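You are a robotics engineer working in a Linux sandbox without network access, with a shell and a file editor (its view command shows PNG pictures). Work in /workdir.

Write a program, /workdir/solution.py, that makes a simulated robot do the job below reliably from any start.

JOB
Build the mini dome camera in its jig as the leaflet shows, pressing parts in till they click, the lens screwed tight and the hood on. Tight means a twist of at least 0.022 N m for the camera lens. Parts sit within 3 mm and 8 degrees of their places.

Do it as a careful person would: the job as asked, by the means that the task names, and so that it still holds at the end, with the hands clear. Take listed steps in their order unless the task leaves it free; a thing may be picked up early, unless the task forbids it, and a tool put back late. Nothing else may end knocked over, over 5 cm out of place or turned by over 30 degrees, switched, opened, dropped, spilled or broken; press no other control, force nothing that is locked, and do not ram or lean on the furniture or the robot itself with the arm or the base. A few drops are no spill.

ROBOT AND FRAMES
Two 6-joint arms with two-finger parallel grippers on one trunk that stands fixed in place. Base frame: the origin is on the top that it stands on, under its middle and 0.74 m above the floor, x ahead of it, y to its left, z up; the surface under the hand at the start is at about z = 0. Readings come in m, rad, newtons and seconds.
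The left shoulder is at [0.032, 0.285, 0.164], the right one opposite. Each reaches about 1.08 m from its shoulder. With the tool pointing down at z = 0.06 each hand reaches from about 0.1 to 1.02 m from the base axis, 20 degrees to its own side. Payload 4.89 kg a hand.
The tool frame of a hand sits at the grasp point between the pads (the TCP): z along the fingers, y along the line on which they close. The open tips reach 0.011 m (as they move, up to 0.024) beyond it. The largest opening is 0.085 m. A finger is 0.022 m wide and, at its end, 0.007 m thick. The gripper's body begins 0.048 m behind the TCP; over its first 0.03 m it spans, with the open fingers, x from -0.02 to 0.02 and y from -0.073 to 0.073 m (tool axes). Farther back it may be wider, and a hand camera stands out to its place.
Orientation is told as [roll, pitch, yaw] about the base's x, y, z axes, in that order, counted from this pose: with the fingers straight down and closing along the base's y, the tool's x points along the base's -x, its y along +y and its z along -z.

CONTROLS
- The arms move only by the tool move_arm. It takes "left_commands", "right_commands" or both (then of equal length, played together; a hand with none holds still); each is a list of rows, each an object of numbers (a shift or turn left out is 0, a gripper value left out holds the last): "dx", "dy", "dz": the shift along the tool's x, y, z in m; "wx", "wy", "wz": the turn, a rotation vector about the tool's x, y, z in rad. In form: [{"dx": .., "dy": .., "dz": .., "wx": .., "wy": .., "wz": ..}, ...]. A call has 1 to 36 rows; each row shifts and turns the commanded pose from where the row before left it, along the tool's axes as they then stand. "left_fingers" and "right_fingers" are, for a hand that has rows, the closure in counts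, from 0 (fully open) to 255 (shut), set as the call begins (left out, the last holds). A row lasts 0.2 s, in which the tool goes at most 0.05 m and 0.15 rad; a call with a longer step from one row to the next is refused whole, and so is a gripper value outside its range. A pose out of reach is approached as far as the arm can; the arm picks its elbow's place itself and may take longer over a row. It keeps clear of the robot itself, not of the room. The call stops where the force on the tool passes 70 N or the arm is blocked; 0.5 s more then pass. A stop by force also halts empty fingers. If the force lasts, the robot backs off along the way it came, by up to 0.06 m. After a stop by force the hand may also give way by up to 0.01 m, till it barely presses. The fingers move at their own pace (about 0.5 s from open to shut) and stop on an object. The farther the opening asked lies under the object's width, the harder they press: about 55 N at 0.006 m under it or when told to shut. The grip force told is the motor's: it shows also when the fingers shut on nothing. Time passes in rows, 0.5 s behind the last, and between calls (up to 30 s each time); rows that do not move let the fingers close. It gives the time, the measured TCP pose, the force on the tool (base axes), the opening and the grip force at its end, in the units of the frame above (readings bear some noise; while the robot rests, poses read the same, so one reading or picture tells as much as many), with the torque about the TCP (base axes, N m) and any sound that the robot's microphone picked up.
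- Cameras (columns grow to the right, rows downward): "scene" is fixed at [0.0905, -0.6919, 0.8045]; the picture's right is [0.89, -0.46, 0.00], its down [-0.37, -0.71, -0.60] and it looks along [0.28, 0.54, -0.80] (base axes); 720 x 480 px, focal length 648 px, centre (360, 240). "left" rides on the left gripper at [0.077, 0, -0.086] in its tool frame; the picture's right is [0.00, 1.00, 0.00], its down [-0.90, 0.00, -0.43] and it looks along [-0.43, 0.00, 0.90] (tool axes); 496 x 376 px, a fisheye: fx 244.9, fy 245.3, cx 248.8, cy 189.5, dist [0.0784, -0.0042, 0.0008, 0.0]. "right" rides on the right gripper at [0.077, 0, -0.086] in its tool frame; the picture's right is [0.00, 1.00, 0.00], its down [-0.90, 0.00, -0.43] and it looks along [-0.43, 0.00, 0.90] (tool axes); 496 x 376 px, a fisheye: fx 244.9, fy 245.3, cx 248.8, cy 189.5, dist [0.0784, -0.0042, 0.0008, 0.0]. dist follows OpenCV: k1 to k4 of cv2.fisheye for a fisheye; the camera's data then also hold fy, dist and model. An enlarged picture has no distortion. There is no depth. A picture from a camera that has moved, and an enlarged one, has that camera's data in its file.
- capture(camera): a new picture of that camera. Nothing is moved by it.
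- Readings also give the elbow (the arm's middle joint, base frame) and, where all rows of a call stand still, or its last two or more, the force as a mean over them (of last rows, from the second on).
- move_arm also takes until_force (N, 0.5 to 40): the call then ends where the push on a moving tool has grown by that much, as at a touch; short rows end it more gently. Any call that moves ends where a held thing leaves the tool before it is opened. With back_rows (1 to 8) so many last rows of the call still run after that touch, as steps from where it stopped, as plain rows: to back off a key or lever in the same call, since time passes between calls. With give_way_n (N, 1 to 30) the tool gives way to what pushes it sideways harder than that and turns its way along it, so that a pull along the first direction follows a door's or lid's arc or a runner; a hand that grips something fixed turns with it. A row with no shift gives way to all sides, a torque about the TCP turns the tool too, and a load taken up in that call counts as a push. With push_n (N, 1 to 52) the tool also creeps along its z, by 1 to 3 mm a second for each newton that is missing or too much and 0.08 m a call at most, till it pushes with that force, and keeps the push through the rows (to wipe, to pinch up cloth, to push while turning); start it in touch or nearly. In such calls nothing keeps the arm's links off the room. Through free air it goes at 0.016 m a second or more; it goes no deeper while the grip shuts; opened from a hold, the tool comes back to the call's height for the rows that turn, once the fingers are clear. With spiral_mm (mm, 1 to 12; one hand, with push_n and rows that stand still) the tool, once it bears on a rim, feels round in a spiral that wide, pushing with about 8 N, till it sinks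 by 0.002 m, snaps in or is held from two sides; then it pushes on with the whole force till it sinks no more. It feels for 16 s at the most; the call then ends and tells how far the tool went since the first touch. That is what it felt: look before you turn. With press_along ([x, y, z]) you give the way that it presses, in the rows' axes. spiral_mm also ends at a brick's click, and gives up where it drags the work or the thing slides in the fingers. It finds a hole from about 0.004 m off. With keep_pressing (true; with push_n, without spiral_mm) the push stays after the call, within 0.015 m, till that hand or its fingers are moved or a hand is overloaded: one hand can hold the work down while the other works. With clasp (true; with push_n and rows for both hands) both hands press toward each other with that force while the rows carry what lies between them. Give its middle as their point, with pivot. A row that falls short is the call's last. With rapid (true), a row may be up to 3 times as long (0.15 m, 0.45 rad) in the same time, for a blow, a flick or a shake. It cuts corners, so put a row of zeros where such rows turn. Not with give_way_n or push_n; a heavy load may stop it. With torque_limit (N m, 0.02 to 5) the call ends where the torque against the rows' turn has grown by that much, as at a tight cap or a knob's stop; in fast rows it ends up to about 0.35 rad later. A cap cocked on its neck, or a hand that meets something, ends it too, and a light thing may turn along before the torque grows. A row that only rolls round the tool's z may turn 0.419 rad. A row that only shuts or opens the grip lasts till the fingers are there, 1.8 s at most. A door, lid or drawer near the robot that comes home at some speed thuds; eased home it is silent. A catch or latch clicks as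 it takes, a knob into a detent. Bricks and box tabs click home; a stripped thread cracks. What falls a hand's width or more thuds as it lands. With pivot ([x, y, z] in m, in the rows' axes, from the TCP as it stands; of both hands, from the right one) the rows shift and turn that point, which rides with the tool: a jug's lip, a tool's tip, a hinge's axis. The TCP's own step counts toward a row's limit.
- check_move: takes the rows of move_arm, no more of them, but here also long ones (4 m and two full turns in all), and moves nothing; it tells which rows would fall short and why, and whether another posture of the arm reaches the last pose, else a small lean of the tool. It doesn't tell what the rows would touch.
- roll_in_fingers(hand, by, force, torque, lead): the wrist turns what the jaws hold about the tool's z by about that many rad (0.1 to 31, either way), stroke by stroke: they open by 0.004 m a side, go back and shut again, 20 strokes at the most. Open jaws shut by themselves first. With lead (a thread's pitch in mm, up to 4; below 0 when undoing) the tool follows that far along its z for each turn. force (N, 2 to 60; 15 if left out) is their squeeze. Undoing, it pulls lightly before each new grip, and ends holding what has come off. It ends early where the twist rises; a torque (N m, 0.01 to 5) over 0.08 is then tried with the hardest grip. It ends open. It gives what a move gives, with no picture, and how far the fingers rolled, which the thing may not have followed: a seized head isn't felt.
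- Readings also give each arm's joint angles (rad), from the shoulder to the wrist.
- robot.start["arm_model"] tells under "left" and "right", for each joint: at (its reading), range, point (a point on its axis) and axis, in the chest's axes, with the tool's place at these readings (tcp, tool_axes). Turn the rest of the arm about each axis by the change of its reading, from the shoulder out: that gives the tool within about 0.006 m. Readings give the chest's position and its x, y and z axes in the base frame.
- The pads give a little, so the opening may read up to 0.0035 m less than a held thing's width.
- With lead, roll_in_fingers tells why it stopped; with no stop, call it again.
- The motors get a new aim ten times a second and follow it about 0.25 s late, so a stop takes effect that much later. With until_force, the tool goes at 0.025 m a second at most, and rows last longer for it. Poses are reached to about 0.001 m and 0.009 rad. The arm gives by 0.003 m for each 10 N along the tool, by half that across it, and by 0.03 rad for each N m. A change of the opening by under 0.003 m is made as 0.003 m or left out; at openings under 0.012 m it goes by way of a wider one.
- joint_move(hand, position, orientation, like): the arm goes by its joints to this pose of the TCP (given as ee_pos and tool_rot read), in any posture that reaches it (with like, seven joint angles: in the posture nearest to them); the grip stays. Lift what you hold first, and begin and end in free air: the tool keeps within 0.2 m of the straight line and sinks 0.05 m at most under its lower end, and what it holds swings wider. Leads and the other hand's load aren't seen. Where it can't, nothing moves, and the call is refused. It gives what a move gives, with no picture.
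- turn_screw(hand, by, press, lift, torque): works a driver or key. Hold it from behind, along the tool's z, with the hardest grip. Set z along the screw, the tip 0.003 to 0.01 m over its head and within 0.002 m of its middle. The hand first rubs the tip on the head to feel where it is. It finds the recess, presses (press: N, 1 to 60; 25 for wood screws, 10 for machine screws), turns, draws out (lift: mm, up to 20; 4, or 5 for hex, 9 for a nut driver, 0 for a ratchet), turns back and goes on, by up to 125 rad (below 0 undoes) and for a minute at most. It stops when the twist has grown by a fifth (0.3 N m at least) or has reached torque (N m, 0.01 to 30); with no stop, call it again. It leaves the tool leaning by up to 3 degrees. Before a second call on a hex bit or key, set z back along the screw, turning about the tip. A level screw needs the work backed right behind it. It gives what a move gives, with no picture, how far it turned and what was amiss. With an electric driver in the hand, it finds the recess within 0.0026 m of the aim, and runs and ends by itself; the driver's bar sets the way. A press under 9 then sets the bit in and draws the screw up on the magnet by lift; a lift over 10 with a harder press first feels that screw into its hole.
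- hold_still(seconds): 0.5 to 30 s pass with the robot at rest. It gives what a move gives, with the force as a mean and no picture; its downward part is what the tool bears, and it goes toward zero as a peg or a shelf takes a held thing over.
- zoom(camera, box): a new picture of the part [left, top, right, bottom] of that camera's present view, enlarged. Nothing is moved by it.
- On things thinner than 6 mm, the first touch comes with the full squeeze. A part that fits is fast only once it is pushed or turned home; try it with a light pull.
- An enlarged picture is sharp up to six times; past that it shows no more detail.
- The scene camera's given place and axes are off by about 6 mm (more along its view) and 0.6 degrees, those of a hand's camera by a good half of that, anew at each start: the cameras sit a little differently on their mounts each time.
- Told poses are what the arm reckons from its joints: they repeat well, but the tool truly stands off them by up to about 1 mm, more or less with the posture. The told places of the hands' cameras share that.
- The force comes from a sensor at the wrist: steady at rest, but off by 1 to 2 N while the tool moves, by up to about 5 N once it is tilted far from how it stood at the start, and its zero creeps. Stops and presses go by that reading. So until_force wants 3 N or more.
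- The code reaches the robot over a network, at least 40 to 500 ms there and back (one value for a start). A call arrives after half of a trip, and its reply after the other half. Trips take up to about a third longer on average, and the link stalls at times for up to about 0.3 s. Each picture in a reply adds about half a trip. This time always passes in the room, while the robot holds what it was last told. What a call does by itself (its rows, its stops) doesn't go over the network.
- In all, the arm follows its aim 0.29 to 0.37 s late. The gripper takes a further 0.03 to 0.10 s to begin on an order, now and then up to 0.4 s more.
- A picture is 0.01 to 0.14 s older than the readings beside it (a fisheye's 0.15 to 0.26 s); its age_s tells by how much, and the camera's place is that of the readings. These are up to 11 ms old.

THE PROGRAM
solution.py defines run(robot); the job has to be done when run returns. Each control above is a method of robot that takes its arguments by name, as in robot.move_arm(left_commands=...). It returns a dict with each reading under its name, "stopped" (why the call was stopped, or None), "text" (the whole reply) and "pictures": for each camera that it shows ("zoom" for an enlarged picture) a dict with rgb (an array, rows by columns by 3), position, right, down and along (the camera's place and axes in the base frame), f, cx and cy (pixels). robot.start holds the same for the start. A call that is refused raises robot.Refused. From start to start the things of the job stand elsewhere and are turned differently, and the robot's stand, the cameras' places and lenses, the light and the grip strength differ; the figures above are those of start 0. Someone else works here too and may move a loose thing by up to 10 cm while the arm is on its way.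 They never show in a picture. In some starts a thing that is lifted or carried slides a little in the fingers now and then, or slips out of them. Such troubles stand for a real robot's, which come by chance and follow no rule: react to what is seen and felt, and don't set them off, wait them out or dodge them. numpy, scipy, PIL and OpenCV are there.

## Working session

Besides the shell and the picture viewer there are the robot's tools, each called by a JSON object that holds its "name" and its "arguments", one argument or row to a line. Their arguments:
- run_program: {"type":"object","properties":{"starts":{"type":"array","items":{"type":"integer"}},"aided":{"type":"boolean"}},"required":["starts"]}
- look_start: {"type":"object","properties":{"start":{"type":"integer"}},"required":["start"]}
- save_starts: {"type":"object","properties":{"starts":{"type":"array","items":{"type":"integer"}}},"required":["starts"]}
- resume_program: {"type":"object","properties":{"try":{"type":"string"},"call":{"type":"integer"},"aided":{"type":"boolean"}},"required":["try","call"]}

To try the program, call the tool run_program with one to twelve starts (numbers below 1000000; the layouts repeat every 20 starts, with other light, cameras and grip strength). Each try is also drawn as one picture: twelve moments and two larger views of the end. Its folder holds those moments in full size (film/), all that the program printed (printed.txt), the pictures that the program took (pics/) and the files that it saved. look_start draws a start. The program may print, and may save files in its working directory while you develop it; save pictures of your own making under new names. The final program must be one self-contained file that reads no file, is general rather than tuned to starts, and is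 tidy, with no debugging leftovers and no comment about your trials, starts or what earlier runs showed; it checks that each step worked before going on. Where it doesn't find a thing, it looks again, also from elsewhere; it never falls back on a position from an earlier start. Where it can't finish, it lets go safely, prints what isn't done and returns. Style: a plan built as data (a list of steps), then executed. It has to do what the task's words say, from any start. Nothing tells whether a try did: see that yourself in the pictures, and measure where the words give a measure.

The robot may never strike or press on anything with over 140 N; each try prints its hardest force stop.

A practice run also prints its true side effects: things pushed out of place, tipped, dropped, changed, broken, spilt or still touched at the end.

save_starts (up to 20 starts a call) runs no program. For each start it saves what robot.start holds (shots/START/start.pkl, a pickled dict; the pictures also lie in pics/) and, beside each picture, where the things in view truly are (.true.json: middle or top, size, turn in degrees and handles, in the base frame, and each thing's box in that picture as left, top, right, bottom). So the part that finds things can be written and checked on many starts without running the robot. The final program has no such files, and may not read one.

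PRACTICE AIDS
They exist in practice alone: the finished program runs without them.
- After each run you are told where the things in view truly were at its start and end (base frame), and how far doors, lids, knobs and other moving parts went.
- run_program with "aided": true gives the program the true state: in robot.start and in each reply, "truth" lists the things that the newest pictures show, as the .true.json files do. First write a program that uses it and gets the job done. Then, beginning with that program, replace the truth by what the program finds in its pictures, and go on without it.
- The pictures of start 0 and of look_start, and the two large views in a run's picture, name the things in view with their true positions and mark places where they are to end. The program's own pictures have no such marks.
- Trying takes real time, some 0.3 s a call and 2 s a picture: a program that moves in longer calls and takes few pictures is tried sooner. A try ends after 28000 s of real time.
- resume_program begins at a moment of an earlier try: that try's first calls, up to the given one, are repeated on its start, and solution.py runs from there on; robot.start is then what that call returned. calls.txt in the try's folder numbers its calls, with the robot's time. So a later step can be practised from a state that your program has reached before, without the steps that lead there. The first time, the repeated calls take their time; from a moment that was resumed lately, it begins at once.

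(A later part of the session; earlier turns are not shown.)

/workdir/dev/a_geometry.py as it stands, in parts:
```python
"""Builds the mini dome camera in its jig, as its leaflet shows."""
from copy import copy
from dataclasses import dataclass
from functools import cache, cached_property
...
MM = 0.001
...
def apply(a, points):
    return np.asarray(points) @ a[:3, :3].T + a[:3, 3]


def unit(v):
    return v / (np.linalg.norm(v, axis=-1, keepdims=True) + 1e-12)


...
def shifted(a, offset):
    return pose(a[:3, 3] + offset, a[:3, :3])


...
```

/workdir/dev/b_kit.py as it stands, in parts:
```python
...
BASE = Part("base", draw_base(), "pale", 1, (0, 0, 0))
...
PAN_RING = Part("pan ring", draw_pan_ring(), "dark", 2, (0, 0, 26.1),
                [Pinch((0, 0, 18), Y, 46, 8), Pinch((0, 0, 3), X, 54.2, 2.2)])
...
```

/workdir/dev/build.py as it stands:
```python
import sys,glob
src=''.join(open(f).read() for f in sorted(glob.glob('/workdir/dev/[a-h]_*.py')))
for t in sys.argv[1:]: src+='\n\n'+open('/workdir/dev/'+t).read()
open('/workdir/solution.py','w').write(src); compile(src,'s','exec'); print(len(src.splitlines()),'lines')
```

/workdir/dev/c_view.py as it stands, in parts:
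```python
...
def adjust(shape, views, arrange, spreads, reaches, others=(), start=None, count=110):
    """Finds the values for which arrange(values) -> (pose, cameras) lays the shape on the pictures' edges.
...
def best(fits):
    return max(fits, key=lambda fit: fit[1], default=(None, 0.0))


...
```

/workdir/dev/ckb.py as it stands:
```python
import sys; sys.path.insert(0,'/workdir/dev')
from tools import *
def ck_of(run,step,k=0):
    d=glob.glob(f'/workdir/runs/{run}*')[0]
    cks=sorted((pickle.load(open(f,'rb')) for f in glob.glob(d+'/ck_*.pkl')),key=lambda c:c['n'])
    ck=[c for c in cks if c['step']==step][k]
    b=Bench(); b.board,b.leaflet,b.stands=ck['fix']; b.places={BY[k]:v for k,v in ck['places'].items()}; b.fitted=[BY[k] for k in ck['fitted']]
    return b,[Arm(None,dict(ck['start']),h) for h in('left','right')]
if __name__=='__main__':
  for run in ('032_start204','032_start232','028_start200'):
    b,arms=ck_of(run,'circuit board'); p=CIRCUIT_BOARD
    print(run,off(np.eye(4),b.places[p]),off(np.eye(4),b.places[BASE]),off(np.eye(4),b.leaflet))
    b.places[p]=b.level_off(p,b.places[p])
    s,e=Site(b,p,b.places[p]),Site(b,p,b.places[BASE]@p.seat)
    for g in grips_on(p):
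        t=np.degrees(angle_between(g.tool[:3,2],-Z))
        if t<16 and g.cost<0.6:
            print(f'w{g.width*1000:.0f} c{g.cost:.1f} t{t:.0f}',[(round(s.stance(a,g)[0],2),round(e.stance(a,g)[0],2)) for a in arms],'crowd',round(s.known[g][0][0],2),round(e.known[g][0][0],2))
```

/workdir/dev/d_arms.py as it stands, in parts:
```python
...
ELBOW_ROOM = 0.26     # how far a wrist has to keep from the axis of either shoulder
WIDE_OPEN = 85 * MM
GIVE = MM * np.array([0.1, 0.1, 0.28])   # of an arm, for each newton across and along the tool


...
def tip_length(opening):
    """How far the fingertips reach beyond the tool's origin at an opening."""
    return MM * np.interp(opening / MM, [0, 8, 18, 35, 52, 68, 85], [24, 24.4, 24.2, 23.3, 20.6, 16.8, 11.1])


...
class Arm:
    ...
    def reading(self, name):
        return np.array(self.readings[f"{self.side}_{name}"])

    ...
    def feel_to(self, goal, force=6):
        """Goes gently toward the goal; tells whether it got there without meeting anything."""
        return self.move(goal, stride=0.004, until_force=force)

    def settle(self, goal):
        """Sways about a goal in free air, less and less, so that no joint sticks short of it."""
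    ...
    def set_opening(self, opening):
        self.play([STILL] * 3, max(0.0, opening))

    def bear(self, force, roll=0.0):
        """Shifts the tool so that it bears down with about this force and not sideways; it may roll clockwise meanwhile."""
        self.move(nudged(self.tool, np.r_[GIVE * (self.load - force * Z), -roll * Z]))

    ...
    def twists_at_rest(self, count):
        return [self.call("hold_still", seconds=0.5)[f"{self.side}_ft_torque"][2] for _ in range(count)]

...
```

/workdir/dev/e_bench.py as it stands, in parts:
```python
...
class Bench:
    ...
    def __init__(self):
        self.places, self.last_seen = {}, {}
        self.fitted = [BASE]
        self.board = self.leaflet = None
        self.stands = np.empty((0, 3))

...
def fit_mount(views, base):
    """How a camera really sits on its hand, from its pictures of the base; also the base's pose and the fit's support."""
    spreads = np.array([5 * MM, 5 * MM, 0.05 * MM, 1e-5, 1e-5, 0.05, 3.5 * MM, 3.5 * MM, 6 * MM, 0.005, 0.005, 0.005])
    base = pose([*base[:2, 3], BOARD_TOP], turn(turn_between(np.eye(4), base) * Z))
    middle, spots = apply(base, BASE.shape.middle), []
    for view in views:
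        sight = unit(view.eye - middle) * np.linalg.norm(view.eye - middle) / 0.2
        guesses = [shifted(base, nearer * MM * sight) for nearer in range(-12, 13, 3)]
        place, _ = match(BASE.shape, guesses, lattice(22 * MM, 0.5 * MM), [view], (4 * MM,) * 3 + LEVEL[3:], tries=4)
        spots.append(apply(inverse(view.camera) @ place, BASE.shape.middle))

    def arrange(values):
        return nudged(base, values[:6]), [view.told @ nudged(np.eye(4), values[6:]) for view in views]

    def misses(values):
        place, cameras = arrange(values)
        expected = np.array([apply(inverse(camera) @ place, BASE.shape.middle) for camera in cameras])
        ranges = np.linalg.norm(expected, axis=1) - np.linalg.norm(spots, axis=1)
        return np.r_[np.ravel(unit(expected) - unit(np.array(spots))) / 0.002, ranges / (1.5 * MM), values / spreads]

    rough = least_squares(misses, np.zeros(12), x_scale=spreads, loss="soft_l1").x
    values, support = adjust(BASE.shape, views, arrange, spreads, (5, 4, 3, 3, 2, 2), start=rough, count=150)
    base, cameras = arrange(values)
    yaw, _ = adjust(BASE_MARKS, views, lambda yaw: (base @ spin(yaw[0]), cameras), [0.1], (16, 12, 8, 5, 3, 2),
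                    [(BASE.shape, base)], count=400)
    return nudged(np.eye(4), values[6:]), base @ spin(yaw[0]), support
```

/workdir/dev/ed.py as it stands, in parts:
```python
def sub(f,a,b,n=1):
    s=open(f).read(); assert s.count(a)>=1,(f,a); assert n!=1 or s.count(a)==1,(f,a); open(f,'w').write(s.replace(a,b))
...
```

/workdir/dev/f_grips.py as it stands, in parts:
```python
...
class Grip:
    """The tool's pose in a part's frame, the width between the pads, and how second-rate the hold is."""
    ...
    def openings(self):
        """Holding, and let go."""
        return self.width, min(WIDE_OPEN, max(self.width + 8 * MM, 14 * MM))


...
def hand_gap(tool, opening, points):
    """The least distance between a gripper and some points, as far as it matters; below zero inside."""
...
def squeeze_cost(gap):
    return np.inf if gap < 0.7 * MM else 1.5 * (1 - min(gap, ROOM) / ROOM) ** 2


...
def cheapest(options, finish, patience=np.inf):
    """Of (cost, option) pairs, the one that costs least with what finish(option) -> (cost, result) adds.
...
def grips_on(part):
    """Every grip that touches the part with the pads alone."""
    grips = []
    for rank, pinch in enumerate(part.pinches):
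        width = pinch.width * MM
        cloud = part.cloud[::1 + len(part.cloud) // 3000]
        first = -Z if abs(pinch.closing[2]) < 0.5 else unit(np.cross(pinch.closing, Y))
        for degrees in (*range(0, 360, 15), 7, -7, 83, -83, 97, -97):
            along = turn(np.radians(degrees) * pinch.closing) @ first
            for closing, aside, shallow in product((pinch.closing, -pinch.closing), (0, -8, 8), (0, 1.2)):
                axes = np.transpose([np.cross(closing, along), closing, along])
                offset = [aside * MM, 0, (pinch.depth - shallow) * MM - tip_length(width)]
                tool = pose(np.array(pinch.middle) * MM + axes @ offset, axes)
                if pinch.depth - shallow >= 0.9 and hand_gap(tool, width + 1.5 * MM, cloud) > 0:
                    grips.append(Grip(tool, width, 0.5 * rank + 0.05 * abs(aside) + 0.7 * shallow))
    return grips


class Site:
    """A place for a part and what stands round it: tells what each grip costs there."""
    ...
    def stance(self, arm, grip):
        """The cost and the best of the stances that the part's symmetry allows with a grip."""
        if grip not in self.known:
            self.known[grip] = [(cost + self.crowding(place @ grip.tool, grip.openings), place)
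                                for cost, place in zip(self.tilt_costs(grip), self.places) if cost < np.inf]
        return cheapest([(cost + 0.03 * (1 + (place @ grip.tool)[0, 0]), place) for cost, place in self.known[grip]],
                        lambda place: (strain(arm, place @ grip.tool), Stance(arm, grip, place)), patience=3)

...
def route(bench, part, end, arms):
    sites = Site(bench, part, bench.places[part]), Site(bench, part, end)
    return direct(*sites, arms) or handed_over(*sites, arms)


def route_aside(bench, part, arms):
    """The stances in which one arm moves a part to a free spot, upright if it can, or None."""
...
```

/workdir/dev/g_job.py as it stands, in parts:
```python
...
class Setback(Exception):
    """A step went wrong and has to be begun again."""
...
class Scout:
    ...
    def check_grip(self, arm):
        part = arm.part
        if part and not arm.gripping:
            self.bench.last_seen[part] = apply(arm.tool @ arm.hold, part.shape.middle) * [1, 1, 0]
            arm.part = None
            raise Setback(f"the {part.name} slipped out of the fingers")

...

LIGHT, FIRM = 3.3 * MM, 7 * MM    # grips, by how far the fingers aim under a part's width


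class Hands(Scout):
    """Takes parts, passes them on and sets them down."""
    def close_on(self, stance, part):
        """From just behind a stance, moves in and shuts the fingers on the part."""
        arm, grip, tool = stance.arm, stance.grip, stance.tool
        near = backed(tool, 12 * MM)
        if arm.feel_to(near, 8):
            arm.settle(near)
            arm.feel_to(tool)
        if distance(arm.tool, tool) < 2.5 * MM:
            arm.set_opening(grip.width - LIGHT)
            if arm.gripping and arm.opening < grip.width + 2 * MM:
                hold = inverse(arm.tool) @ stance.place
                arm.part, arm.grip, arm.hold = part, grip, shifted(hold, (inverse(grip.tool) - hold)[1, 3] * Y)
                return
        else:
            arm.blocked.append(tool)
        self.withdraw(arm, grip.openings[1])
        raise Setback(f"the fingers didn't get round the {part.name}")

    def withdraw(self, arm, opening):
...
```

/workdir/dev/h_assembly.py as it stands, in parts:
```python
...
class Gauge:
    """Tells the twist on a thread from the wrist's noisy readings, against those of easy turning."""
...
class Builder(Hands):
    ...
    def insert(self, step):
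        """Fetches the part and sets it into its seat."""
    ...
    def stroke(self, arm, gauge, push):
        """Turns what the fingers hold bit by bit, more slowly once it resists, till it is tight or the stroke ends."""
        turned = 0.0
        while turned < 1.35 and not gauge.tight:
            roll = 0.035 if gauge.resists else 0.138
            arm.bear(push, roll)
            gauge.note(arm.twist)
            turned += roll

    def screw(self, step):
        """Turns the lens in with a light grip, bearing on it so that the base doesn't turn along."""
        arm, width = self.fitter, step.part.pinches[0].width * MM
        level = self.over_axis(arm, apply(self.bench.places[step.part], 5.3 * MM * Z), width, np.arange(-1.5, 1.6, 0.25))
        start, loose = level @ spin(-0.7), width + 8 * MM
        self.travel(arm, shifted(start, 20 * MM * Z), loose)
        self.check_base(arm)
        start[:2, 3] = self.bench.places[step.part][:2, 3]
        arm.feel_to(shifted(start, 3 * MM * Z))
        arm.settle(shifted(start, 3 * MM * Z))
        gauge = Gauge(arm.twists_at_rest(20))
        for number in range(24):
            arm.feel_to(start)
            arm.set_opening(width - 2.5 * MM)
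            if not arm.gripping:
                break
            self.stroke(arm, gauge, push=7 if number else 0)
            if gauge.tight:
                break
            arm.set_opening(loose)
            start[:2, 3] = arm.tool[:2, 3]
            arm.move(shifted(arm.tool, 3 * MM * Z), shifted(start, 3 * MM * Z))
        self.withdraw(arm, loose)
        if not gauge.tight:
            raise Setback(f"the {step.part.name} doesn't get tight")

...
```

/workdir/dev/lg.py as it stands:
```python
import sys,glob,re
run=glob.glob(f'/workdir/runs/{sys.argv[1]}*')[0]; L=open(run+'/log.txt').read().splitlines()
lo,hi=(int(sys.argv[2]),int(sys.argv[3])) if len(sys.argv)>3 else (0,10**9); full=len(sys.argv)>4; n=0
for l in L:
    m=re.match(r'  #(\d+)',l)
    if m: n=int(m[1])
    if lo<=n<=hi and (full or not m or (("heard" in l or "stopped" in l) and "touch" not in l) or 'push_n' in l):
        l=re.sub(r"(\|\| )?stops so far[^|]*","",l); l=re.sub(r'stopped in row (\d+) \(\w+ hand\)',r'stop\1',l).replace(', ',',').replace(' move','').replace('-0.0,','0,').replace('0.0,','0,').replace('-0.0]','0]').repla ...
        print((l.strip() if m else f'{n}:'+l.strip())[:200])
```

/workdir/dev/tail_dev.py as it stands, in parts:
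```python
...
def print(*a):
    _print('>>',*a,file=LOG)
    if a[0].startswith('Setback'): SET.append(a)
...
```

```bash
cd /workdir; for r in 032_start204 032_start208 032_start223; do echo $r; awk '/^SCREW/{f=1} /lens is in/{f=0} f' runs/$r/log.txt | grep -B3 -A2 "heard: pop" | sed 's/stops so far[^|]*//; s/, /,/g' | cut -c1-120; done | head -50
```

```text
032_start204
  #594 1281s move r 3 until_force=6 p[297.2,-70.7,104.2] F[0.5,-0.5,-0.5] Tz0.0 w24.7 g0 
  #595 1282s move r 3 fingers=211 p[296.5,-70.9,104.0] F[-0.7,0.1,-0.1] Tz0.03 w16.8 g16 
  #596 1284s move r 3  p[296.2,-70.7,103.6] F[-1.5,0.3,1.8] Tz-0.01 w16.8 g16 
  #597 1286s move r 3  p[296.5,-70.6,103.4] F[-1.8,-0.1,5.5] Tz-0.02 w16.8 g16 || heard: pop
  #598 1287s move r 3  p[296.5,-70.5,103.3] F[-2.2,-0.8,8.1] Tz0.03 w16.8 g16 
  #599 1289s move r 3  p[296.4,-70.7,103.4] F[-1.2,1.9,5.2] Tz0.0 w16.8 g16 
032_start208
  #479 1030s move r 13  p[294.7,-18.0,104.2] F[-0.2,0.5,0.5] Tz-0.01 w24.8 g0 
  #480 1031s move r 3 until_force=6 p[296.4,-18.7,104.2] F[-0.9,0.9,0.6] Tz-0.02 w24.8 g0 
  #481 1033s move r 3 fingers=211 p[296.1,-19.3,103.9] F[-1.4,0.7,0.7] Tz-0.01 w16.7 g17 
  #482 1034s move r 3  p[296.0,-19.2,103.5] F[-1.9,0.9,3.6] Tz-0.01 w16.7 g17 || heard: pop
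  #483 1036s move r 3  p[296.0,-19.2,103.4] F[-1.8,-0.1,6.9] Tz-0.02 w16.7 g17 
  #484 1038s move r 3  p[296.1,-19.2,103.4] F[-2.4,-0.7,6.6] Tz-0.02 w16.7 g17 
--
  #552 1152s move r 14  p[294.5,-20.1,104.9] F[-0.8,-0.4,1.0] Tz-0.02 w24.8 g0 
  #553 1154s move r 3 until_force=6 p[294.8,-18.6,104.8] F[-0.7,0.5,0.8] Tz-0.03 w24.8 g0 
  #554 1156s move r 3 fingers=211 p[295.3,-18.5,104.8] F[0.5,-2.4,3.5] Tz-0.02 w16.7 g17 
  #555 1157s move r 3  p[295.0,-18.7,104.4] F[-0.7,0.5,4.1] Tz-0.02 w16.7 g17 || heard: pop
  #556 1159s move r 3  p[295.1,-18.7,104.4] F[-1.1,-0.5,6.6] Tz0.0 w16.7 g17 
  #557 1160s move r 3  p[295.1,-18.7,104.4] F[-1.0,-0.7,6.0] Tz0.0 w16.7 g17 
032_start223
  #543 1090s move r 14  p[243.6,-120.3,104.2] F[0.9,-0.2,-1.2] Tz0.0 w24.9 g0 
  #544 1091s move r 3 until_force=6 p[243.7,-119.5,104.1] F[0.7,-0.4,-1.4] Tz0.0 w24.9 g0 
  #545 1093s move r 3 fingers=211 p[244.2,-119.5,104.2] F[1.4,-0.4,-1.0] Tz-0.02 w16.8 g16 
  #546 1094s move r 3  p[244.2,-119.7,103.9] F[1.2,-1.6,4.4] Tz-0.01 w16.8 g16 || heard: pop
  #547 1096s move r 3  p[244.1,-119.6,103.9] F[2.4,-2.6,4.7] Tz0.01 w16.8 g16 
  #548 1097s move r 3  p[244.4,-119.9,103.8] F[-0.1,0.4,6.9] Tz0.0 w16.8 g16 
--
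  #571 1133s move r 13  p[243.3,-120.4,103.4] F[1.0,-0.2,-0.7] Tz-0.01 w24.9 g0 
  #572 1134s move r 3 until_force=6 p[243.3,-119.7,104.5] F[0.9,-0.8,-0.9] Tz-0.01 w24.9 g0 
  #573 1136s move r 3 fingers=211 p[243.2,-119.6,105.0] F[2.6,-0.9,-0.6] Tz-0.01 w16.8 g17 
  #574 1137s move r 3  p[244.0,-119.6,104.6] F[2.3,-1.9,4.4] Tz0.01 w16.8 g18 || heard: pop
  #575 1138s move r 3  p[243.8,-119.5,104.6] F[3.0,-2.1,4.1] Tz-0.01 w16.8 g18 
  #576 1140s move r 3  p[243.9,-119.7,104.5] F[1.1,0.6,7.3] Tz-0.01 w16.8 g18 
```

```bash
cd /workdir/dev; export OMP_NUM_THREADS=1 OPENBLAS_NUM_THREADS=1; cat > /tmp/e.py <<'E'
from ed import *
sub('f_grips.py','''                if pinch.depth - shallow >= 0.9 and hand_gap(tool, width + 1.5 * MM, cloud) > 0:
                    grips.append(Grip(tool, width, 0.5 * rank + 0.05 * abs(aside) + 0.7 * shallow))
''','''                if pinch.depth - shallow >= 0.9 and hand_gap(tool, width + 1.5 * MM, cloud) > 0:
                    release = squeeze_cost(hand_gap(tool, Grip(tool, width).openings[1], cloud))
                    grips.append(Grip(tool, width, 0.5 * rank + 0.05 * abs(aside) + 0.7 * shallow + release))
''')
sub('f_grips.py','''    return grips


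class Site''','''    return [grip for grip in grips if grip.cost < np.inf]


class Site''')
sub('f_grips.py','''        return cheapest([(cost + 0.03 * (1 + (place @ grip.tool)[0, 0]), place) for cost, place in self.known[grip]],
''','''        doubt = 0.5 * max(0, self.bench.fumbles[self.part, grip.width] - 1)
        return cheapest([(cost + doubt + 0.03 * (1 + (place @ grip.tool)[0, 0]), place) for cost, place in self.known[grip]],
''')
sub('e_bench.py','''        self.fitted = [BASE]
''','''        self.fitted = [BASE]
        self.fumbles = Counter()   # how often a grip, told by its part and its width, didn't hold
''')
sub('a_geometry.py','from copy import copy\n','from collections import Counter\nfrom copy import copy\n')
sub('g_job.py','''            arm.part = None
            raise Setback(f"the {part.name} slipped''','''            self.bench.fumbles[part, arm.grip.width] += 1
            arm.part = None
            raise Setback(f"the {part.name} slipped''')
sub('g_job.py','''            arm.set_opening(grip.width - LIGHT)
''','''            arm.grip_lightly(grip.width)
''')
sub('g_job.py','''                return
        else:
            arm.blocked.append(tool)
''','''                return
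            self.bench.fumbles[part, grip.width] += 1
        else:
            arm.blocked.append(tool)
''')
sub('g_job.py','''LIGHT, FIRM = 3.3 * MM, 7 * MM    # grips, by how far the fingers aim under a part's width


''','')
sub('d_arms.py','''WIDE_OPEN = 85 * MM
''','''WIDE_OPEN = 85 * MM
LIGHT, FIRM = 3.3 * MM, 7 * MM           # grips, by how far the fingers aim under a part's width
''')
sub('d_arms.py','''    def bear(self''','''    def grip_lightly(self, width):
        """Closes the fingers on something of this width, bit by bit, till they press on it."""
        for bits in (1, 2, 3):
            self.set_opening(width - bits * LIGHT)
            if self.reading("gripper_force") > 10:
                break

    def bear(self''')
sub('e_bench.py','''    values, support = adjust(BASE.shape, views, arrange, spreads, (5, 4, 3, 3, 2, 2), start=rough, count=150)
''','''    deeper = np.r_[np.zeros(6), 3 * MM * unit(spots[2]), np.zeros(3)]
    values, support = best(adjust(BASE.shape, views, arrange, spreads, (5, 4, 3, 3, 2, 2), start=start, count=150)
                           for start in (rough, rough + deeper, rough - deeper))
''')
sub('h_assembly.py','''        turned = 0.0
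        while''','''        turned = 0.0
        arm.bear(push)
        while''')
sub('h_assembly.py','''        arm.settle(shifted(start, 3 * MM * Z))
        gauge = Gauge(arm.twists_at_rest(20))
        for number in range(24):
            arm.feel_to(start)
''','''        gauge = Gauge(arm.twists_at_rest(20))
        for number in range(24):
            arm.settle(shifted(start, 2 * MM * Z))
            arm.feel_to(start)
''')
E
python3 /tmp/e.py 2>&1 || PYTHONPATH=. python3 /tmp/e.py; python3 build.py tail_dev.py; python3 names.py; python3 lg.py 032_start232 | grep -n "pan ring\|Setback" | tail -30 | cut -c1-170
```

```text
Traceback (most recent call last):
  File "/tmp/e.py", line 1, in <module>
    from ed import *
ModuleNotFoundError: No module named 'ed'
1944 lines
unused __getattr__
unused json
123:311:INSERT pan ring
124:311:IDENTIFY pan ring
125:315:fit pan ring ([241.9,-489.3,23.5],[0,0,1.0]) 0.7 truth ([242.0,-490,24.0],-16.0,0)
126:315:TAKE pan ring right w54 c1.7 tilt30
127:317:take match pan ring [-0.1,0,0] [0,0,0.1] 0.71
128:323:>> Setback: the fingers didn't get round the pan ring.
129:323:CHECKPOINT pan ring 323
130:323:INSERT pan ring
131:323:IDENTIFY pan ring
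132:327:fit pan ring ([241.6,-490.1,23.7],[0,0,1.0]) 0.72 truth ([242.0,-490,24.0],-16.0,0)
133:327:TAKE pan ring right w54 c1.7 tilt30
134:329:take match pan ring [-0.3,0.2,0] [0,0,0] 0.73
135:335:>> Setback: the fingers didn't get round the pan ring.
136:335:CHECKPOINT pan ring 335
137:335:INSERT pan ring
138:335:IDENTIFY pan ring
139:339:fit pan ring ([241.4,-489.6,23.7],[0,0,1.0]) 0.72 truth ([242.0,-490,24.0],-16.0,0)
140:339:TAKE pan ring right w54 c1.7 tilt30
141:341:take match pan ring [0,0.1,0] [0,0,0.1] 0.73
142:349:>> Setback: the fingers didn't get round the pan ring.
143:349:CHECKPOINT pan ring 349
144:349:INSERT pan ring
145:349:IDENTIFY pan ring
146:353:fit pan ring ([241.6,-489.5,23.4],[0,0,1.0]) 0.73 truth ([242.0,-490,24.0],-16.0,0)
147:353:TAKE pan ring right w54 c1.7 tilt30
148:355:take match pan ring [-0.3,-0.2,0] [0,0,0.1] 0.76
149:361:>> Setback: the fingers didn't get round the pan ring.
150:361:CHECKPOINT pan ring 361
151:361:INSERT pan ring
152:361:IDENTIFY pan ring
```

```bash
cd /workdir/dev; export OMP_NUM_THREADS=1 OPENBLAS_NUM_THREADS=1; python3 lg.py 032_start232 316 323 f | cut -c1-140; python3 lg.py 032_start232 330 400 f | grep "fingers=10[0-9]" | cut -c1-140; cat > /tmp/t3.py <<'E'
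import sys; sys.path.insert(0,'/workdir/dev')
from ckb import *
from test_plan import say
b,arms=ck_of('032_start232','pan ring',1); p=PAN_RING
fmt=lambda r:' > '.join(map(say,r)) if r else 'NONE'
for k in range(4):
    r=route(b,p,b.places[BASE]@p.seat,arms); r0=route_aside(b,p,arms); print(fmt(r),'| aside',fmt(r0))
    g=r0[0].grip; t=tip_length(g.width)
    print((apply(g.tool,[(-.011,0,t),(.011,0,t),(-.011,0,t-.02),(.011,0,t-.02)])*1000).round(1).tolist())
    b.fumbles[p,g.width]+=1
E
python3 /tmp/t3.py
```

```text
#316 820s r 17 fingers=68 p[285.5,-500.7,105.3] F[-0.4,0.3,-0.3] Tz0.04 w62.8 g0
#317 look right
317:take match pan ring [-0.1,0,0] [0,0,0.1] 0.71
#318 826s r 21 until_force=8 p[249.8,-491.1,41.2] F[-0.2,-0.3,0.1] Tz0.0 w62.8 g0
#319 828s r 9 until_force=8 p[250.1,-491.4,41.9] F[-0.2,-0.2,-0.1] Tz0.01 w62.8 g0
#320 830s r 5 until_force=6 p[243.9,-490.9,31.5] F[-0.5,-0.1,0.2] Tz0.01 w62.8 g0
#321 832s r 3 fingers=102 p[243.9,-490.9,31.5] F[-0.4,-0.4,0] Tz0.0 w52.0 g5
#322 834s r 3 fingers=68 p[243.9,-490.9,31.4] F[-0.6,-0.3,0.1] Tz-0.02 w62.8 g0
#323 836s r 4  p[275.3,-499.0,86.6] F[-1.0,0,-0.7] Tz-0.01 w62.8 g0
323:>> Setback: the fingers didn't get round the pan ring.
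323:CHECKPOINT pan ring 323
323:INSERT pan ring
323:IDENTIFY pan ring
#333 865s r 3 fingers=102 p[243.3,-490.3,31.9] F[-0.7,0.2,0.2] Tz0.01 w52.0 g4
#347 903s r 3 fingers=102 p[244.1,-490.6,32.1] F[-0.5,0.2,-0.2] Tz0.02 w52.0 g4
#359 936s r 3 fingers=102 p[243.5,-490.5,31.4] F[-0.5,0.1,0.4] Tz0.04 w52.0 g4
r w46 c0.5 t45 > r w46 c0.5 t45 | aside r w54 c1.8 t30 > r w54 c1.8 t30
[[0.0, -2.1, 0.6], [0.0, 17.0, 11.6], [0.0, -12.1, 18.0], [0.0, 7.0, 29.0]]
r w46 c0.5 t45 > r w46 c0.5 t45 | aside r w54 c1.8 t30 > r w54 c1.8 t30
[[0.0, -2.1, 0.6], [0.0, 17.0, 11.6], [0.0, -12.1, 18.0], [0.0, 7.0, 29.0]]
r w46 c0.5 t45 > r w46 c0.5 t45 | aside r w54 c1.8 t30 > r w54 c1.8 t30
[[0.0, -2.1, 0.6], [0.0, 17.0, 11.6], [0.0, -12.1, 18.0], [0.0, 7.0, 29.0]]
r w46 c0.5 t45 > r w46 c0.5 t45 | aside r w46 c0.5 t45 > r w46 c0.5 t45
[[-3.5, 0.0, 10.2], [-19.1, 0.0, 25.8], [10.6, 0.0, 24.4], [-4.9, 0.0, 39.9]]
```

{"name": "run_program", "arguments": {
  "starts": [252,257,258,245,249,253,254,255,259],
  "aided": true
}}

```text
start 252: the program ran to its end; ended at 1729 s after 800 calls; force stops 0; side effects: none; picture: runs/033_start252/film.png
truly, at the start (base frame, m): sealing ring middle [0.37, 0.115, 0.018], turned -90.0 degrees; infrared lamp ring middle [0.35, -0.35, 0.021], turned -90.0 degrees; dome liner middle [0.325, -0.48, 0.022], turned -81.0 degrees; round circuit board middle [0.37, -0.02, 0.025], turned -70.0 degrees; power module middle [0.252, -0.322, 0.011], turned 98.0 degrees; speaker middle [0.242, -0.002, 0.015], turned -135.0 degrees; microphone middle [0.278, -0.24, 0.012], turned -150.0 degrees; pan ring middle [0.242, -0.491, 0.024], turned -16.0 degrees; camera eyeball middle [0.399, -0.556, 0.015], turned 139.0 degrees; image sensor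 middle [0.425, -0.372, 0.017], turned 64.0 degrees; camera lens middle [0.432, -0.305, 0.016], turned -63.0 degrees; mini dome hood middle [0.39, -0.17, 0.047], turned -90.0 degrees; dome leaflet middle [0.575, -0.122, 0.133], turned -89.0 degrees; dome kit board middle [0.305, -0.17, 0.011], turned -90.0 degrees
truly, at the end (base frame, m): sealing ring middle [0.247, -0.17, 0.02], turned -95.0 degrees; infrared lamp ring middle [0.247, -0.17, 0.072], turned -29.0 degrees; dome liner middle [0.246, -0.17, 0.054], turned -130.0 degrees; round circuit board middle [0.246, -0.17, 0.029], turned -89.0 degrees; power module middle [0.247, -0.204, 0.032], turned -89.0 degrees; speaker middle [0.245, -0.137, 0.03], turned -136.0 degrees; microphone middle [0.269, -0.146, 0.031], turned -164.0 degrees; pan ring middle [0.246, -0.17, 0.05], turned -89.0 degrees; camera eyeball middle [0.246, -0.17, 0.055], turned 91.0 degrees; image sensor middle [0.246, -0.17, 0.072], turned 91.0 degrees; camera lens middle [0.246, -0.17, 0.082], turned -85.0 degrees; mini dome hood middle [0.246, -0.17, 0.06], turned -93.0 degrees
fitted 12

start 257: the program ran to its end; ended at 1703 s after 761 calls; force stops 0; side effects: none; picture: runs/033_start257/film.png
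truly, at the start (base frame, m): sealing ring middle [0.42, 0.215, 0.018], turned -90.0 degrees; infrared lamp ring middle [0.4, -0.25, 0.021], turned -90.0 degrees; dome liner middle [0.401, -0.423, 0.022], turned 125.0 degrees; round circuit board middle [0.42, 0.08, 0.025], turned -70.0 degrees; power module middle [0.323, -0.241, 0.011], turned 9.0 degrees; speaker middle [0.327, 0.017, 0.015], turned -170.0 degrees; microphone middle [0.325, 0.221, 0.012], turned 12.0 degrees; pan ring middle [0.229, -0.337, 0.024], turned 119.0 degrees; camera eyeball middle [0.351, -0.324, 0.022], turned 54.0 degrees; image sensor middle [0.456, -0.193, 0.017], turned 165.0 degrees; camera lens middle [0.491, -0.261, 0.016], turned 2.0 degrees; mini dome hood middle [0.44, -0.07, 0.047], turned -90.0 degrees; dome leaflet middle [0.62, -0.07, 0.133], turned -90.0 degrees; dome kit board middle [0.355, -0.07, 0.011], turned -90.0 degrees; mini dome base middle [0.302, -0.07, 0.024], turned -90.0 degrees; teal t-shirt middle [0.371, 0.614, 0.046], its own corners (two of the hem, then the upper outer ends) [[0.414, 0.712, 0.002], [0.395, 0.68, 0.001], [0.331, 0.71, 0.031], [0.346, 0.71, 0.004]], the middle of its top edge [0.35, 0.555, 0.079], 12% lying open
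truly, at the end (base frame, m): sealing ring middle [0.295, -0.07, 0.02], turned -95.0 degrees; infrared lamp ring middle [0.296, -0.07, 0.072], turned -89.0 degrees; dome liner middle [0.295, -0.07, 0.054], turned 170.0 degrees; round circuit board middle [0.296, -0.07, 0.029], turned -89.0 degrees; power module middle [0.296, -0.104, 0.032], turned -89.0 degrees; speaker middle [0.295, -0.037, 0.03], turned -173.0 degrees; microphone middle [0.319, -0.046, 0.031], turned -163.0 degrees; pan ring middle [0.296, -0.07, 0.05], turned 88.0 degrees; camera eyeball middle [0.296, -0.07, 0.055], turned 87.0 degrees; image sensor middle [0.296, -0.07, 0.072], turned 178.0 degrees; camera lens middle [0.296, -0.07, 0.082], turned 0.0 degrees; mini dome hood middle [0.296, -0.07, 0.06], turned -92.0 degrees
fitted 12

start 258: the program ran to its end; ended at 1615 s after 790 calls; force stops 0; side effects: none; picture: runs/033_start258/film.png
truly, at the start (base frame, m): sealing ring middle [0.37, 0.165, 0.018], turned -90.0 degrees; infrared lamp ring middle [0.35, -0.3, 0.021], turned -90.0 degrees; dome liner middle [0.326, -0.411, 0.022], turned -47.0 degrees; round circuit board middle [0.341, 0.08, 0.021], turned 143.0 degrees; power module middle [0.218, 0.053, 0.011], turned -76.0 degrees; speaker middle [0.249, 0.025, 0.015], turned 28.0 degrees; microphone middle [0.287, 0.194, 0.012], turned 108.0 degrees; pan ring middle [0.211, -0.404, 0.024], turned 112.0 degrees; camera eyeball middle [0.291, -0.267, 0.022], turned 141.0 degrees; image sensor middle [0.451, -0.205, 0.017], turned 175.0 degrees; camera lens middle [0.333, -0.052, 0.016], turned 110.0 degrees; mini dome hood middle [0.396, -0.128, 0.047], turned 88.0 degrees; dome leaflet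 middle [0.577, -0.088, 0.133], turned -90.0 degrees; dome kit board middle [0.305, -0.12, 0.011], turned -90.0 degrees; mini dome base middle [0.252, -0.12, 0.024], turned -90.0 degrees; teal t-shirt middle [0.321, 0.564, 0.046], its own corners (two of the hem, then the upper outer ends) [[0.364, 0.662, 0.002], [0.345, 0.63, 0.001], [0.281, 0.66, 0.031], [0.296, 0.66, 0.004]], the middle of its top edge [0.3, 0.505, 0.079], 12% lying open
truly, at the end (base frame, m): sealing ring middle [0.246, -0.119, 0.02], turned -103.0 degrees; infrared lamp ring middle [0.245, -0.12, 0.072], turned -122.0 degrees; dome liner middle [0.246, -0.12, 0.054], turned -5.0 degrees; round circuit board middle [0.246, -0.12, 0.029], turned -90.0 degrees; power module middle [0.246, -0.154, 0.032], turned 90.0 degrees; speaker middle [0.246, -0.087, 0.03], turned 45.0 degrees; microphone middle [0.269, -0.097, 0.031], turned -165.0 degrees; pan ring middle [0.246, -0.12, 0.05], turned 88.0 degrees; camera eyeball middle [0.246, -0.12, 0.055], turned 89.0 degrees; image sensor middle [0.246, -0.12, 0.072], turned 178.0 degrees; camera lens middle [0.246, -0.12, 0.082], turned 101.0 degrees; mini dome hood middle [0.246, -0.12, 0.06], turned 83.0 degrees
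Setback: the fingers didn't get round the sealing ring. Setback: the fingers didn't get round the eyeball. fitted 12

start 245: the program ran to its end; ended at 1440 s after 762 calls; force stops 0; side effects: none; picture: runs/033_start245/film.png
truly, at the start (base frame, m): sealing ring middle [0.42, 0.215, 0.018], turned -90.0 degrees; infrared lamp ring middle [0.4, -0.25, 0.021], turned -90.0 degrees; dome liner middle [0.326, -0.35, 0.022], turned -78.0 degrees; round circuit board middle [0.42, 0.08, 0.025], turned -70.0 degrees; power module middle [0.52, 0.259, 0.003], turned -166.0 degrees; speaker middle [0.291, 0.076, 0.015], turned 6.0 degrees; microphone middle [0.313, 0.243, 0.012], turned -172.0 degrees; pan ring middle [0.305, -0.195, 0.024], turned -75.0 degrees; camera eyeball middle [0.484, -0.314, 0.022], turned 70.0 degrees; image sensor middle [0.49, -0.258, 0.017], turned -53.0 degrees; camera lens middle [0.493, 0.003, 0.016], turned 93.0 degrees; mini dome hood middle [0.446, -0.091, 0.047], turned 66.0 degrees; dome leaflet middle [0.629, -0.04, 0.133], turned -91.0 degrees; dome kit board middle [0.355, -0.07, 0.011], turned -90.0 degrees; teal t-shirt middle [0.371, 0.614, 0.046], its own corners (two of the hem, then the upper outer ends) [[0.414, 0.712, 0.002], [0.395, 0.68, 0.001], [0.331, 0.71, 0.031], [0.346, 0.71, 0.004]], the middle of its top edge [0.35, 0.555, 0.079], 12% lying open; mini dome base middle [0.302, -0.07, 0.024], turned -90.0 degrees
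truly, at the end (base frame, m): sealing ring middle [0.295, -0.069, 0.02], turned -99.0 degrees; infrared lamp ring middle [0.295, -0.069, 0.072], turned -123.0 degrees; dome liner middle [0.295, -0.069, 0.054], turned -46.0 degrees; round circuit board middle [0.295, -0.069, 0.029], turned -92.0 degrees; power module middle [0.294, -0.103, 0.032], turned -93.0 degrees; speaker middle [0.297, -0.036, 0.03], turned -3.0 degrees; microphone middle [0.32, -0.047, 0.031], turned -169.0 degrees; pan ring middle [0.295, -0.069, 0.05], turned -92.0 degrees; camera eyeball middle [0.295, -0.069, 0.055], turned 87.0 degrees; image sensor middle [0.295, -0.069, 0.072], turned -92.0 degrees; camera lens middle [0.295, -0.069, 0.082], turned 93.0 degrees; mini dome hood middle [0.295, -0.069, 0.06], turned 63.0 degrees
Setback: the fingers didn't get round the power module. fitted 12

start 249: the program ran to its end; ended at 1644 s after 787 calls; force stops 0; side effects: none; picture: runs/033_start249/film.png
truly, at the start (base frame, m): sealing ring middle [0.42, 0.265, 0.018], turned -90.0 degrees; infrared lamp ring middle [0.4, -0.2, 0.021], turned -90.0 degrees; dome liner middle [0.469, -0.267, 0.022], turned -173.0 degrees; round circuit board middle [0.42, 0.13, 0.025], turned -70.0 degrees; power module middle [0.493, 0.229, 0.011], turned 137.0 degrees; speaker middle [0.303, 0.323, 0.015], turned 125.0 degrees; microphone middle [0.323, 0.116, 0.012], turned -177.0 degrees; pan ring middle [0.345, -0.131, 0.024], turned -80.0 degrees; camera eyeball middle [0.451, -0.352, 0.022], turned 97.0 degrees; image sensor middle [0.4, -0.13, 0.017], turned -78.0 degrees; camera lens middle [0.441, -0.123, 0.016], turned -166.0 degrees; mini dome hood middle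 [0.44, -0.02, 0.047], turned -90.0 degrees; dome leaflet middle [0.623, -0.086, 0.133], turned -89.0 degrees; teal t-shirt middle [0.371, 0.664, 0.046], its own corners (two of the hem, then the upper outer ends) [[0.414, 0.762, 0.002], [0.395, 0.73, 0.001], [0.331, 0.76, 0.031], [0.346, 0.76, 0.004]], the middle of its top edge [0.35, 0.605, 0.079], 12% lying open; dome kit board middle [0.355, -0.02, 0.011], turned -90.0 degrees; mini dome base middle [0.302, -0.02, 0.024], turned -90.0 degrees
truly, at the end (base frame, m): sealing ring middle [0.295, -0.019, 0.02], turned -98.0 degrees; infrared lamp ring middle [0.296, -0.019, 0.072], turned -95.0 degrees; dome liner middle [0.295, -0.019, 0.054], turned -136.0 degrees; round circuit board middle [0.296, -0.019, 0.029], turned -93.0 degrees; power module middle [0.294, -0.053, 0.032], turned 88.0 degrees; speaker middle [0.297, 0.014, 0.03], turned 113.0 degrees; microphone middle [0.32, 0.003, 0.031], turned 159.0 degrees; pan ring middle [0.296, -0.019, 0.05], turned -95.0 degrees; camera eyeball middle [0.296, -0.019, 0.055], turned -95.0 degrees; image sensor middle [0.295, -0.019, 0.072], turned -95.0 degrees; camera lens middle [0.295, -0.019, 0.082], turned -180.0 degrees; mini dome hood middle [0.296, -0.019, 0.06], turned -99.0 degrees
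Setback: the fingers didn't get round the power module. fitted 12

start 253: the program ran to its end; ended at 1620 s after 753 calls; force stops 0; side effects: none; picture: runs/033_start253/film.png
truly, at the start (base frame, m): sealing ring middle [0.37, 0.265, 0.018], turned -90.0 degrees; infrared lamp ring middle [0.35, -0.2, 0.021], turned -90.0 degrees; dome liner middle [0.404, -0.361, 0.022], turned -20.0 degrees; round circuit board middle [0.37, 0.13, 0.025], turned -70.0 degrees; power module middle [0.274, 0.141, 0.011], turned -129.0 degrees; speaker middle [0.213, 0.066, 0.015], turned 9.0 degrees; microphone middle [0.277, -0.107, 0.012], turned 151.0 degrees; pan ring middle [0.224, -0.201, 0.024], turned -177.0 degrees; camera eyeball middle [0.283, -0.326, 0.022], turned 128.0 degrees; image sensor middle [0.346, -0.163, 0.017], turned 87.0 degrees; camera lens middle [0.444, -0.17, 0.016], turned 12.0 degrees; mini dome hood middle [0.38, -0.049, 0.047], turned 89.0 degrees; dome leaflet middle [0.572, -0.046, 0.133], turned -91.0 degrees; dome kit board middle [0.305, -0.02, 0.011], turned -90.0 degrees; mini dome base middle [0.252, -0.02, 0.024], turned -90.0 degrees
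truly, at the end (base frame, m): sealing ring middle [0.246, -0.02, 0.02], turned -91.0 degrees; infrared lamp ring middle [0.246, -0.02, 0.072], turned -29.0 degrees; dome liner middle [0.245, -0.02, 0.054], turned 24.0 degrees; round circuit board middle [0.246, -0.02, 0.029], turned -89.0 degrees; power module middle [0.246, -0.054, 0.032], turned 91.0 degrees; pan ring middle [0.246, -0.02, 0.05], turned 93.0 degrees; camera eyeball middle [0.246, -0.02, 0.055], turned -87.0 degrees; camera lens middle [0.246, -0.02, 0.082], turned 14.0 degrees; mini dome hood middle [0.246, -0.02, 0.06], turned 87.0 degrees
fitted 12

start 254: the program ran to its end; ended at 1593 s after 747 calls; force stops 0; side effects: none; picture: runs/033_start254/film.png
truly, at the start (base frame, m): sealing ring middle [0.37, 0.264, 0.024], turned -90.0 degrees; infrared lamp ring middle [0.35, -0.2, 0.021], turned -90.0 degrees; dome liner middle [0.32, -0.327, 0.022], turned 15.0 degrees; round circuit board middle [0.353, 0.197, 0.02], turned -105.0 degrees; power module middle [0.281, 0.23, 0.011], turned -164.0 degrees; speaker middle [0.442, 0.297, 0.015], turned -10.0 degrees; microphone middle [0.261, 0.129, 0.012], turned -103.0 degrees; pan ring middle [0.444, -0.291, 0.024], turned -28.0 degrees; camera eyeball middle [0.275, -0.189, 0.022], turned -33.0 degrees; image sensor middle [0.433, -0.099, 0.017], turned 15.0 degrees; camera lens middle [0.449, -0.212, 0.016], turned 26.0 degrees; mini dome hood middle [0.39, -0.02, 0.047], turned -90.0 degrees; dome leaflet middle [0.574, -0.016, 0.133], turned -91.0 degrees; teal t-shirt middle [0.321, 0.664, 0.046], its own corners (two of the hem, then the upper outer ends) [[0.364, 0.762, 0.002], [0.345, 0.73,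 0.001], [0.281, 0.76, 0.031], [0.296, 0.76, 0.004]], the middle of its top edge [0.3, 0.605, 0.079], 12% lying open; dome kit board middle [0.305, -0.02, 0.011], turned -90.0 degrees
truly, at the end (base frame, m): sealing ring middle [0.245, -0.019, 0.02], turned -97.0 degrees; infrared lamp ring middle [0.245, -0.019, 0.072], turned -151.0 degrees; dome liner middle [0.245, -0.019, 0.054], turned 55.0 degrees; round circuit board middle [0.245, -0.019, 0.029], turned -91.0 degrees; power module middle [0.244, -0.053, 0.032], turned 89.0 degrees; speaker middle [0.246, 0.014, 0.03], turned -13.0 degrees; microphone middle [0.269, 0.004, 0.031], turned 162.0 degrees; pan ring middle [0.245, -0.019, 0.05], turned -91.0 degrees; camera eyeball middle [0.245, -0.019, 0.055], turned 89.0 degrees; image sensor middle [0.245, -0.019, 0.072], turned -1.0 degrees; camera lens middle [0.245, -0.019, 0.082], turned 26.0 degrees; mini dome hood middle [0.245, -0.019, 0.06], turned -95.0 degrees
fitted 12

start 255: the program did not end by itself; ended at 68 s after 34 calls; force stops 0; side effects: none; picture: runs/033_start255/film.png
truly, at the start (base frame, m): sealing ring middle [0.37, 0.265, 0.018], turned -90.0 degrees; infrared lamp ring middle [0.35, -0.2, 0.021], turned -90.0 degrees; dome liner middle [0.397, -0.299, 0.022], turned 44.0 degrees; round circuit board middle [0.406, 0.182, 0.02], turned 0.0 degrees; power module middle [0.245, 0.192, 0.011], turned 116.0 degrees; speaker middle [0.211, 0.288, 0.015], turned 156.0 degrees; microphone middle [0.448, 0.284, 0.012], turned 134.0 degrees; pan ring middle [0.297, -0.131, 0.024], turned 45.0 degrees; camera eyeball middle [0.286, -0.29, 0.022], turned -156.0 degrees; image sensor middle [0.439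, -0.195, 0.017], turned -5.0 degrees; camera lens middle [0.387, -0.117, 0.016], turned -159.0 degrees; mini dome hood middle [0.39, -0.02, 0.047], turned -90.0 degrees; dome leaflet middle [0.57, -0.02, 0.133], turned -90.0 degrees; teal t-shirt middle [0.321, 0.664, 0.046], its own corners (two of the hem, then the upper outer ends) [[0.364, 0.762, 0.002], [0.345, 0.73, 0.001], [0.281, 0.76, 0.031], [0.296, 0.76, 0.004]], the middle of its top edge [0.3, 0.605, 0.079], 12% lying open; dome kit board middle [0.305, -0.02, 0.011], turned -90.0 degrees
truly, at the end (base frame, m): sealing ring middle [0.37, 0.265, 0.018], turned -90.0 degrees; infrared lamp ring middle [0.35, -0.2, 0.021], turned -90.0 degrees; dome liner middle [0.397, -0.299, 0.022], turned 44.0 degrees; round circuit board middle [0.406, 0.182, 0.02], turned 0.0 degrees; power module middle [0.245, 0.192, 0.011], turned 116.0 degrees; speaker middle [0.211, 0.288, 0.015], turned 156.0 degrees; microphone middle [0.448, 0.284, 0.012], turned 134.0 degrees; pan ring middle [0.297, -0.131, 0.024], turned 45.0 degrees; camera eyeball middle [0.286, -0.29, 0.022], turned -156.0 degrees; image sensor middle [0.439, -0.195, 0.017], turned -5.0 degrees; camera lens middle [0.387, -0.117, 0.016], turned -159.0 degrees; mini dome hood middle [0.39, -0.02, 0.047], turned -90.0 degrees; mini dome base middle [0.252, -0.02, 0.024], turned -90.0 degrees; dome kit board middle [0.305, -0.02, 0.011], turned -90.0 degrees; dome leaflet middle [0.57, -0.02, 0.133], turned -90.0 degrees

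start 259: the program ran to its end; ended at 511 s after 317 calls; force stops 0; side effects: none; picture: runs/033_start259/film.png
truly, at the start (base frame, m): sealing ring middle [0.42, 0.215, 0.018], turned -90.0 degrees; infrared lamp ring middle [0.4, -0.25, 0.021], turned -90.0 degrees; dome liner middle [0.437, -0.351, 0.022], turned 37.0 degrees; round circuit board middle [0.42, 0.08, 0.025], turned -70.0 degrees; power module middle [0.495, 0.193, 0.011], turned 149.0 degrees; speaker middle [0.352, 0.285, 0.015], turned -55.0 degrees; microphone middle [0.328, 0.218, 0.012], turned -104.0 degrees; pan ring middle [0.227, -0.337, 0.024], turned 13.0 degrees; camera eyeball middle [0.342, -0.36, 0.022], turned -138.0 degrees; image sensor middle [0.474, -0.267, 0.017], turned 60.0 degrees; camera lens middle [0.439, -0.191, 0.016], turned -172.0 degrees; mini dome hood middle [0.44, -0.07, 0.047], turned -90.0 degrees; dome leaflet middle [0.62, -0.07, 0.133], turned -90.0 degrees; teal t-shirt middle [0.371, 0.614, 0.046], its own corners (two of the hem, then the upper outer ends) [[0.414, 0.712, 0.002], [0.395, 0.68, 0.001], [0.331, 0.71, 0.031], [0.346, 0.71, 0.004]], the middle of its top edge [0.35, 0.555, 0.079], 12% lying open; dome kit board middle [0.355, -0.07, 0.011], turned -90.0 degrees; mini dome base middle [0.302, -0.07, 0.024], turned -90.0 degrees
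truly, at the end (base frame, m): sealing ring middle [0.318, -0.087, 0.023], turned -111.0 degrees; infrared lamp ring middle [0.4, -0.25, 0.021], turned -90.0 degrees; dome liner middle [0.437, -0.351, 0.022], turned 37.0 degrees; round circuit board middle [0.42, 0.08, 0.025], turned -70.0 degrees; power module middle [0.495, 0.193, 0.011], turned 149.0 degrees; speaker middle [0.352, 0.285, 0.015], turned -55.0 degrees; microphone middle [0.327, 0.218, 0.012], turned 179.0 degrees; pan ring middle [0.227, -0.337, 0.024], turned 13.0 degrees; camera eyeball middle [0.342, -0.36, 0.022], turned -138.0 degrees; image sensor middle [0.474, -0.267, 0.017], turned 60.0 degrees; camera lens middle [0.439, -0.191, 0.016], turned -172.0 degrees; mini dome hood middle [0.44, -0.07, 0.047], turned -90.0 degrees
WATCHDOG
Setback: the sealing ring slipped out of the fingers. Setback: the sealing ring is nowhere to be seen. Setback: the sealing ring is nowhere to be seen. Setback: the sealing ring is nowhere to be seen. Setback: the sealing ring is nowhere to be seen. Setback: the sealing ring is nowhere to be seen. Setback: the sealing ring is nowhere to be seen. Setback: the sealing ring is nowhere to be seen. Not done: sealing ring, circuit board, microphone, speaker, power module, pan ring, eyeball, image sensor, lamp ring, lens, liner, hood fitted 0
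```

```bash
cd /workdir; ls runs/033_start255; tail -5 runs/033_start255/printed.txt | cut -c1-300; tail -12 runs/033_start255/log.txt | cut -c1-200; tail -3 runs/033_start255/calls.txt | cut -c1-200; free -m; dmesg 2>/dev/null | tail -5; cat /sys/fs/cgroup/memory.max /sys/fs/cgroup/memory.events /sys/fs/cgroup/memory.peak 2>/dev/null
```

```text
calls.txt
film
film.png
log.txt
ov
pics
printed.txt
solution.py
views.pkl
  #25 look right
   mount [-1.4, -0.8, 2.7] [-0.3, -0.4, -0.2] base [244.6, -20.4, 8.0] [0.0, 0.0, 0.5] 0.8
  #26 49s move r 25  p[499.5, -358.7, 601.5] F[-0.4, -0.1, -0.1] Tz-0.01 w85.2 g0 
  #27 54s move l 20  p[245.2, -19.9, 297.5] F[0.1, 0.3, 0.5] Tz0.01 w85.2 g0 
  #28 look left
  #29 59s move l 19  p[243.9, -21.1, 125.1] F[-0.1, 0.1, 0.6] Tz0.0 w85.2 g0 
  #30 look left
  #31 63s move l 19  p[245.5, -20.0, 125.1] F[-0.1, 0.1, 0.4] Tz0.0 w85.2 g0 
  #32 look left
  #33 68s move l 19  p[243.5, -20.4, 124.7] F[0.1, 0.2, -0.1] Tz0.0 w85.2 g0 
  #34 look left
   mount [1.1, -2.6, 2.4] [-0.1, 0.1, 0.0] base [245.3, -20.1, 8.0] [0.0, 0.0, 0.3] 0.82
32 63.5 s zoom
33 68.1 s move_arm
34 68.2 s zoom
               total        used        free      shared  buff/cache   available
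Mem:            3984         327        3339          13         544        3657
Swap:              0           0           0
```

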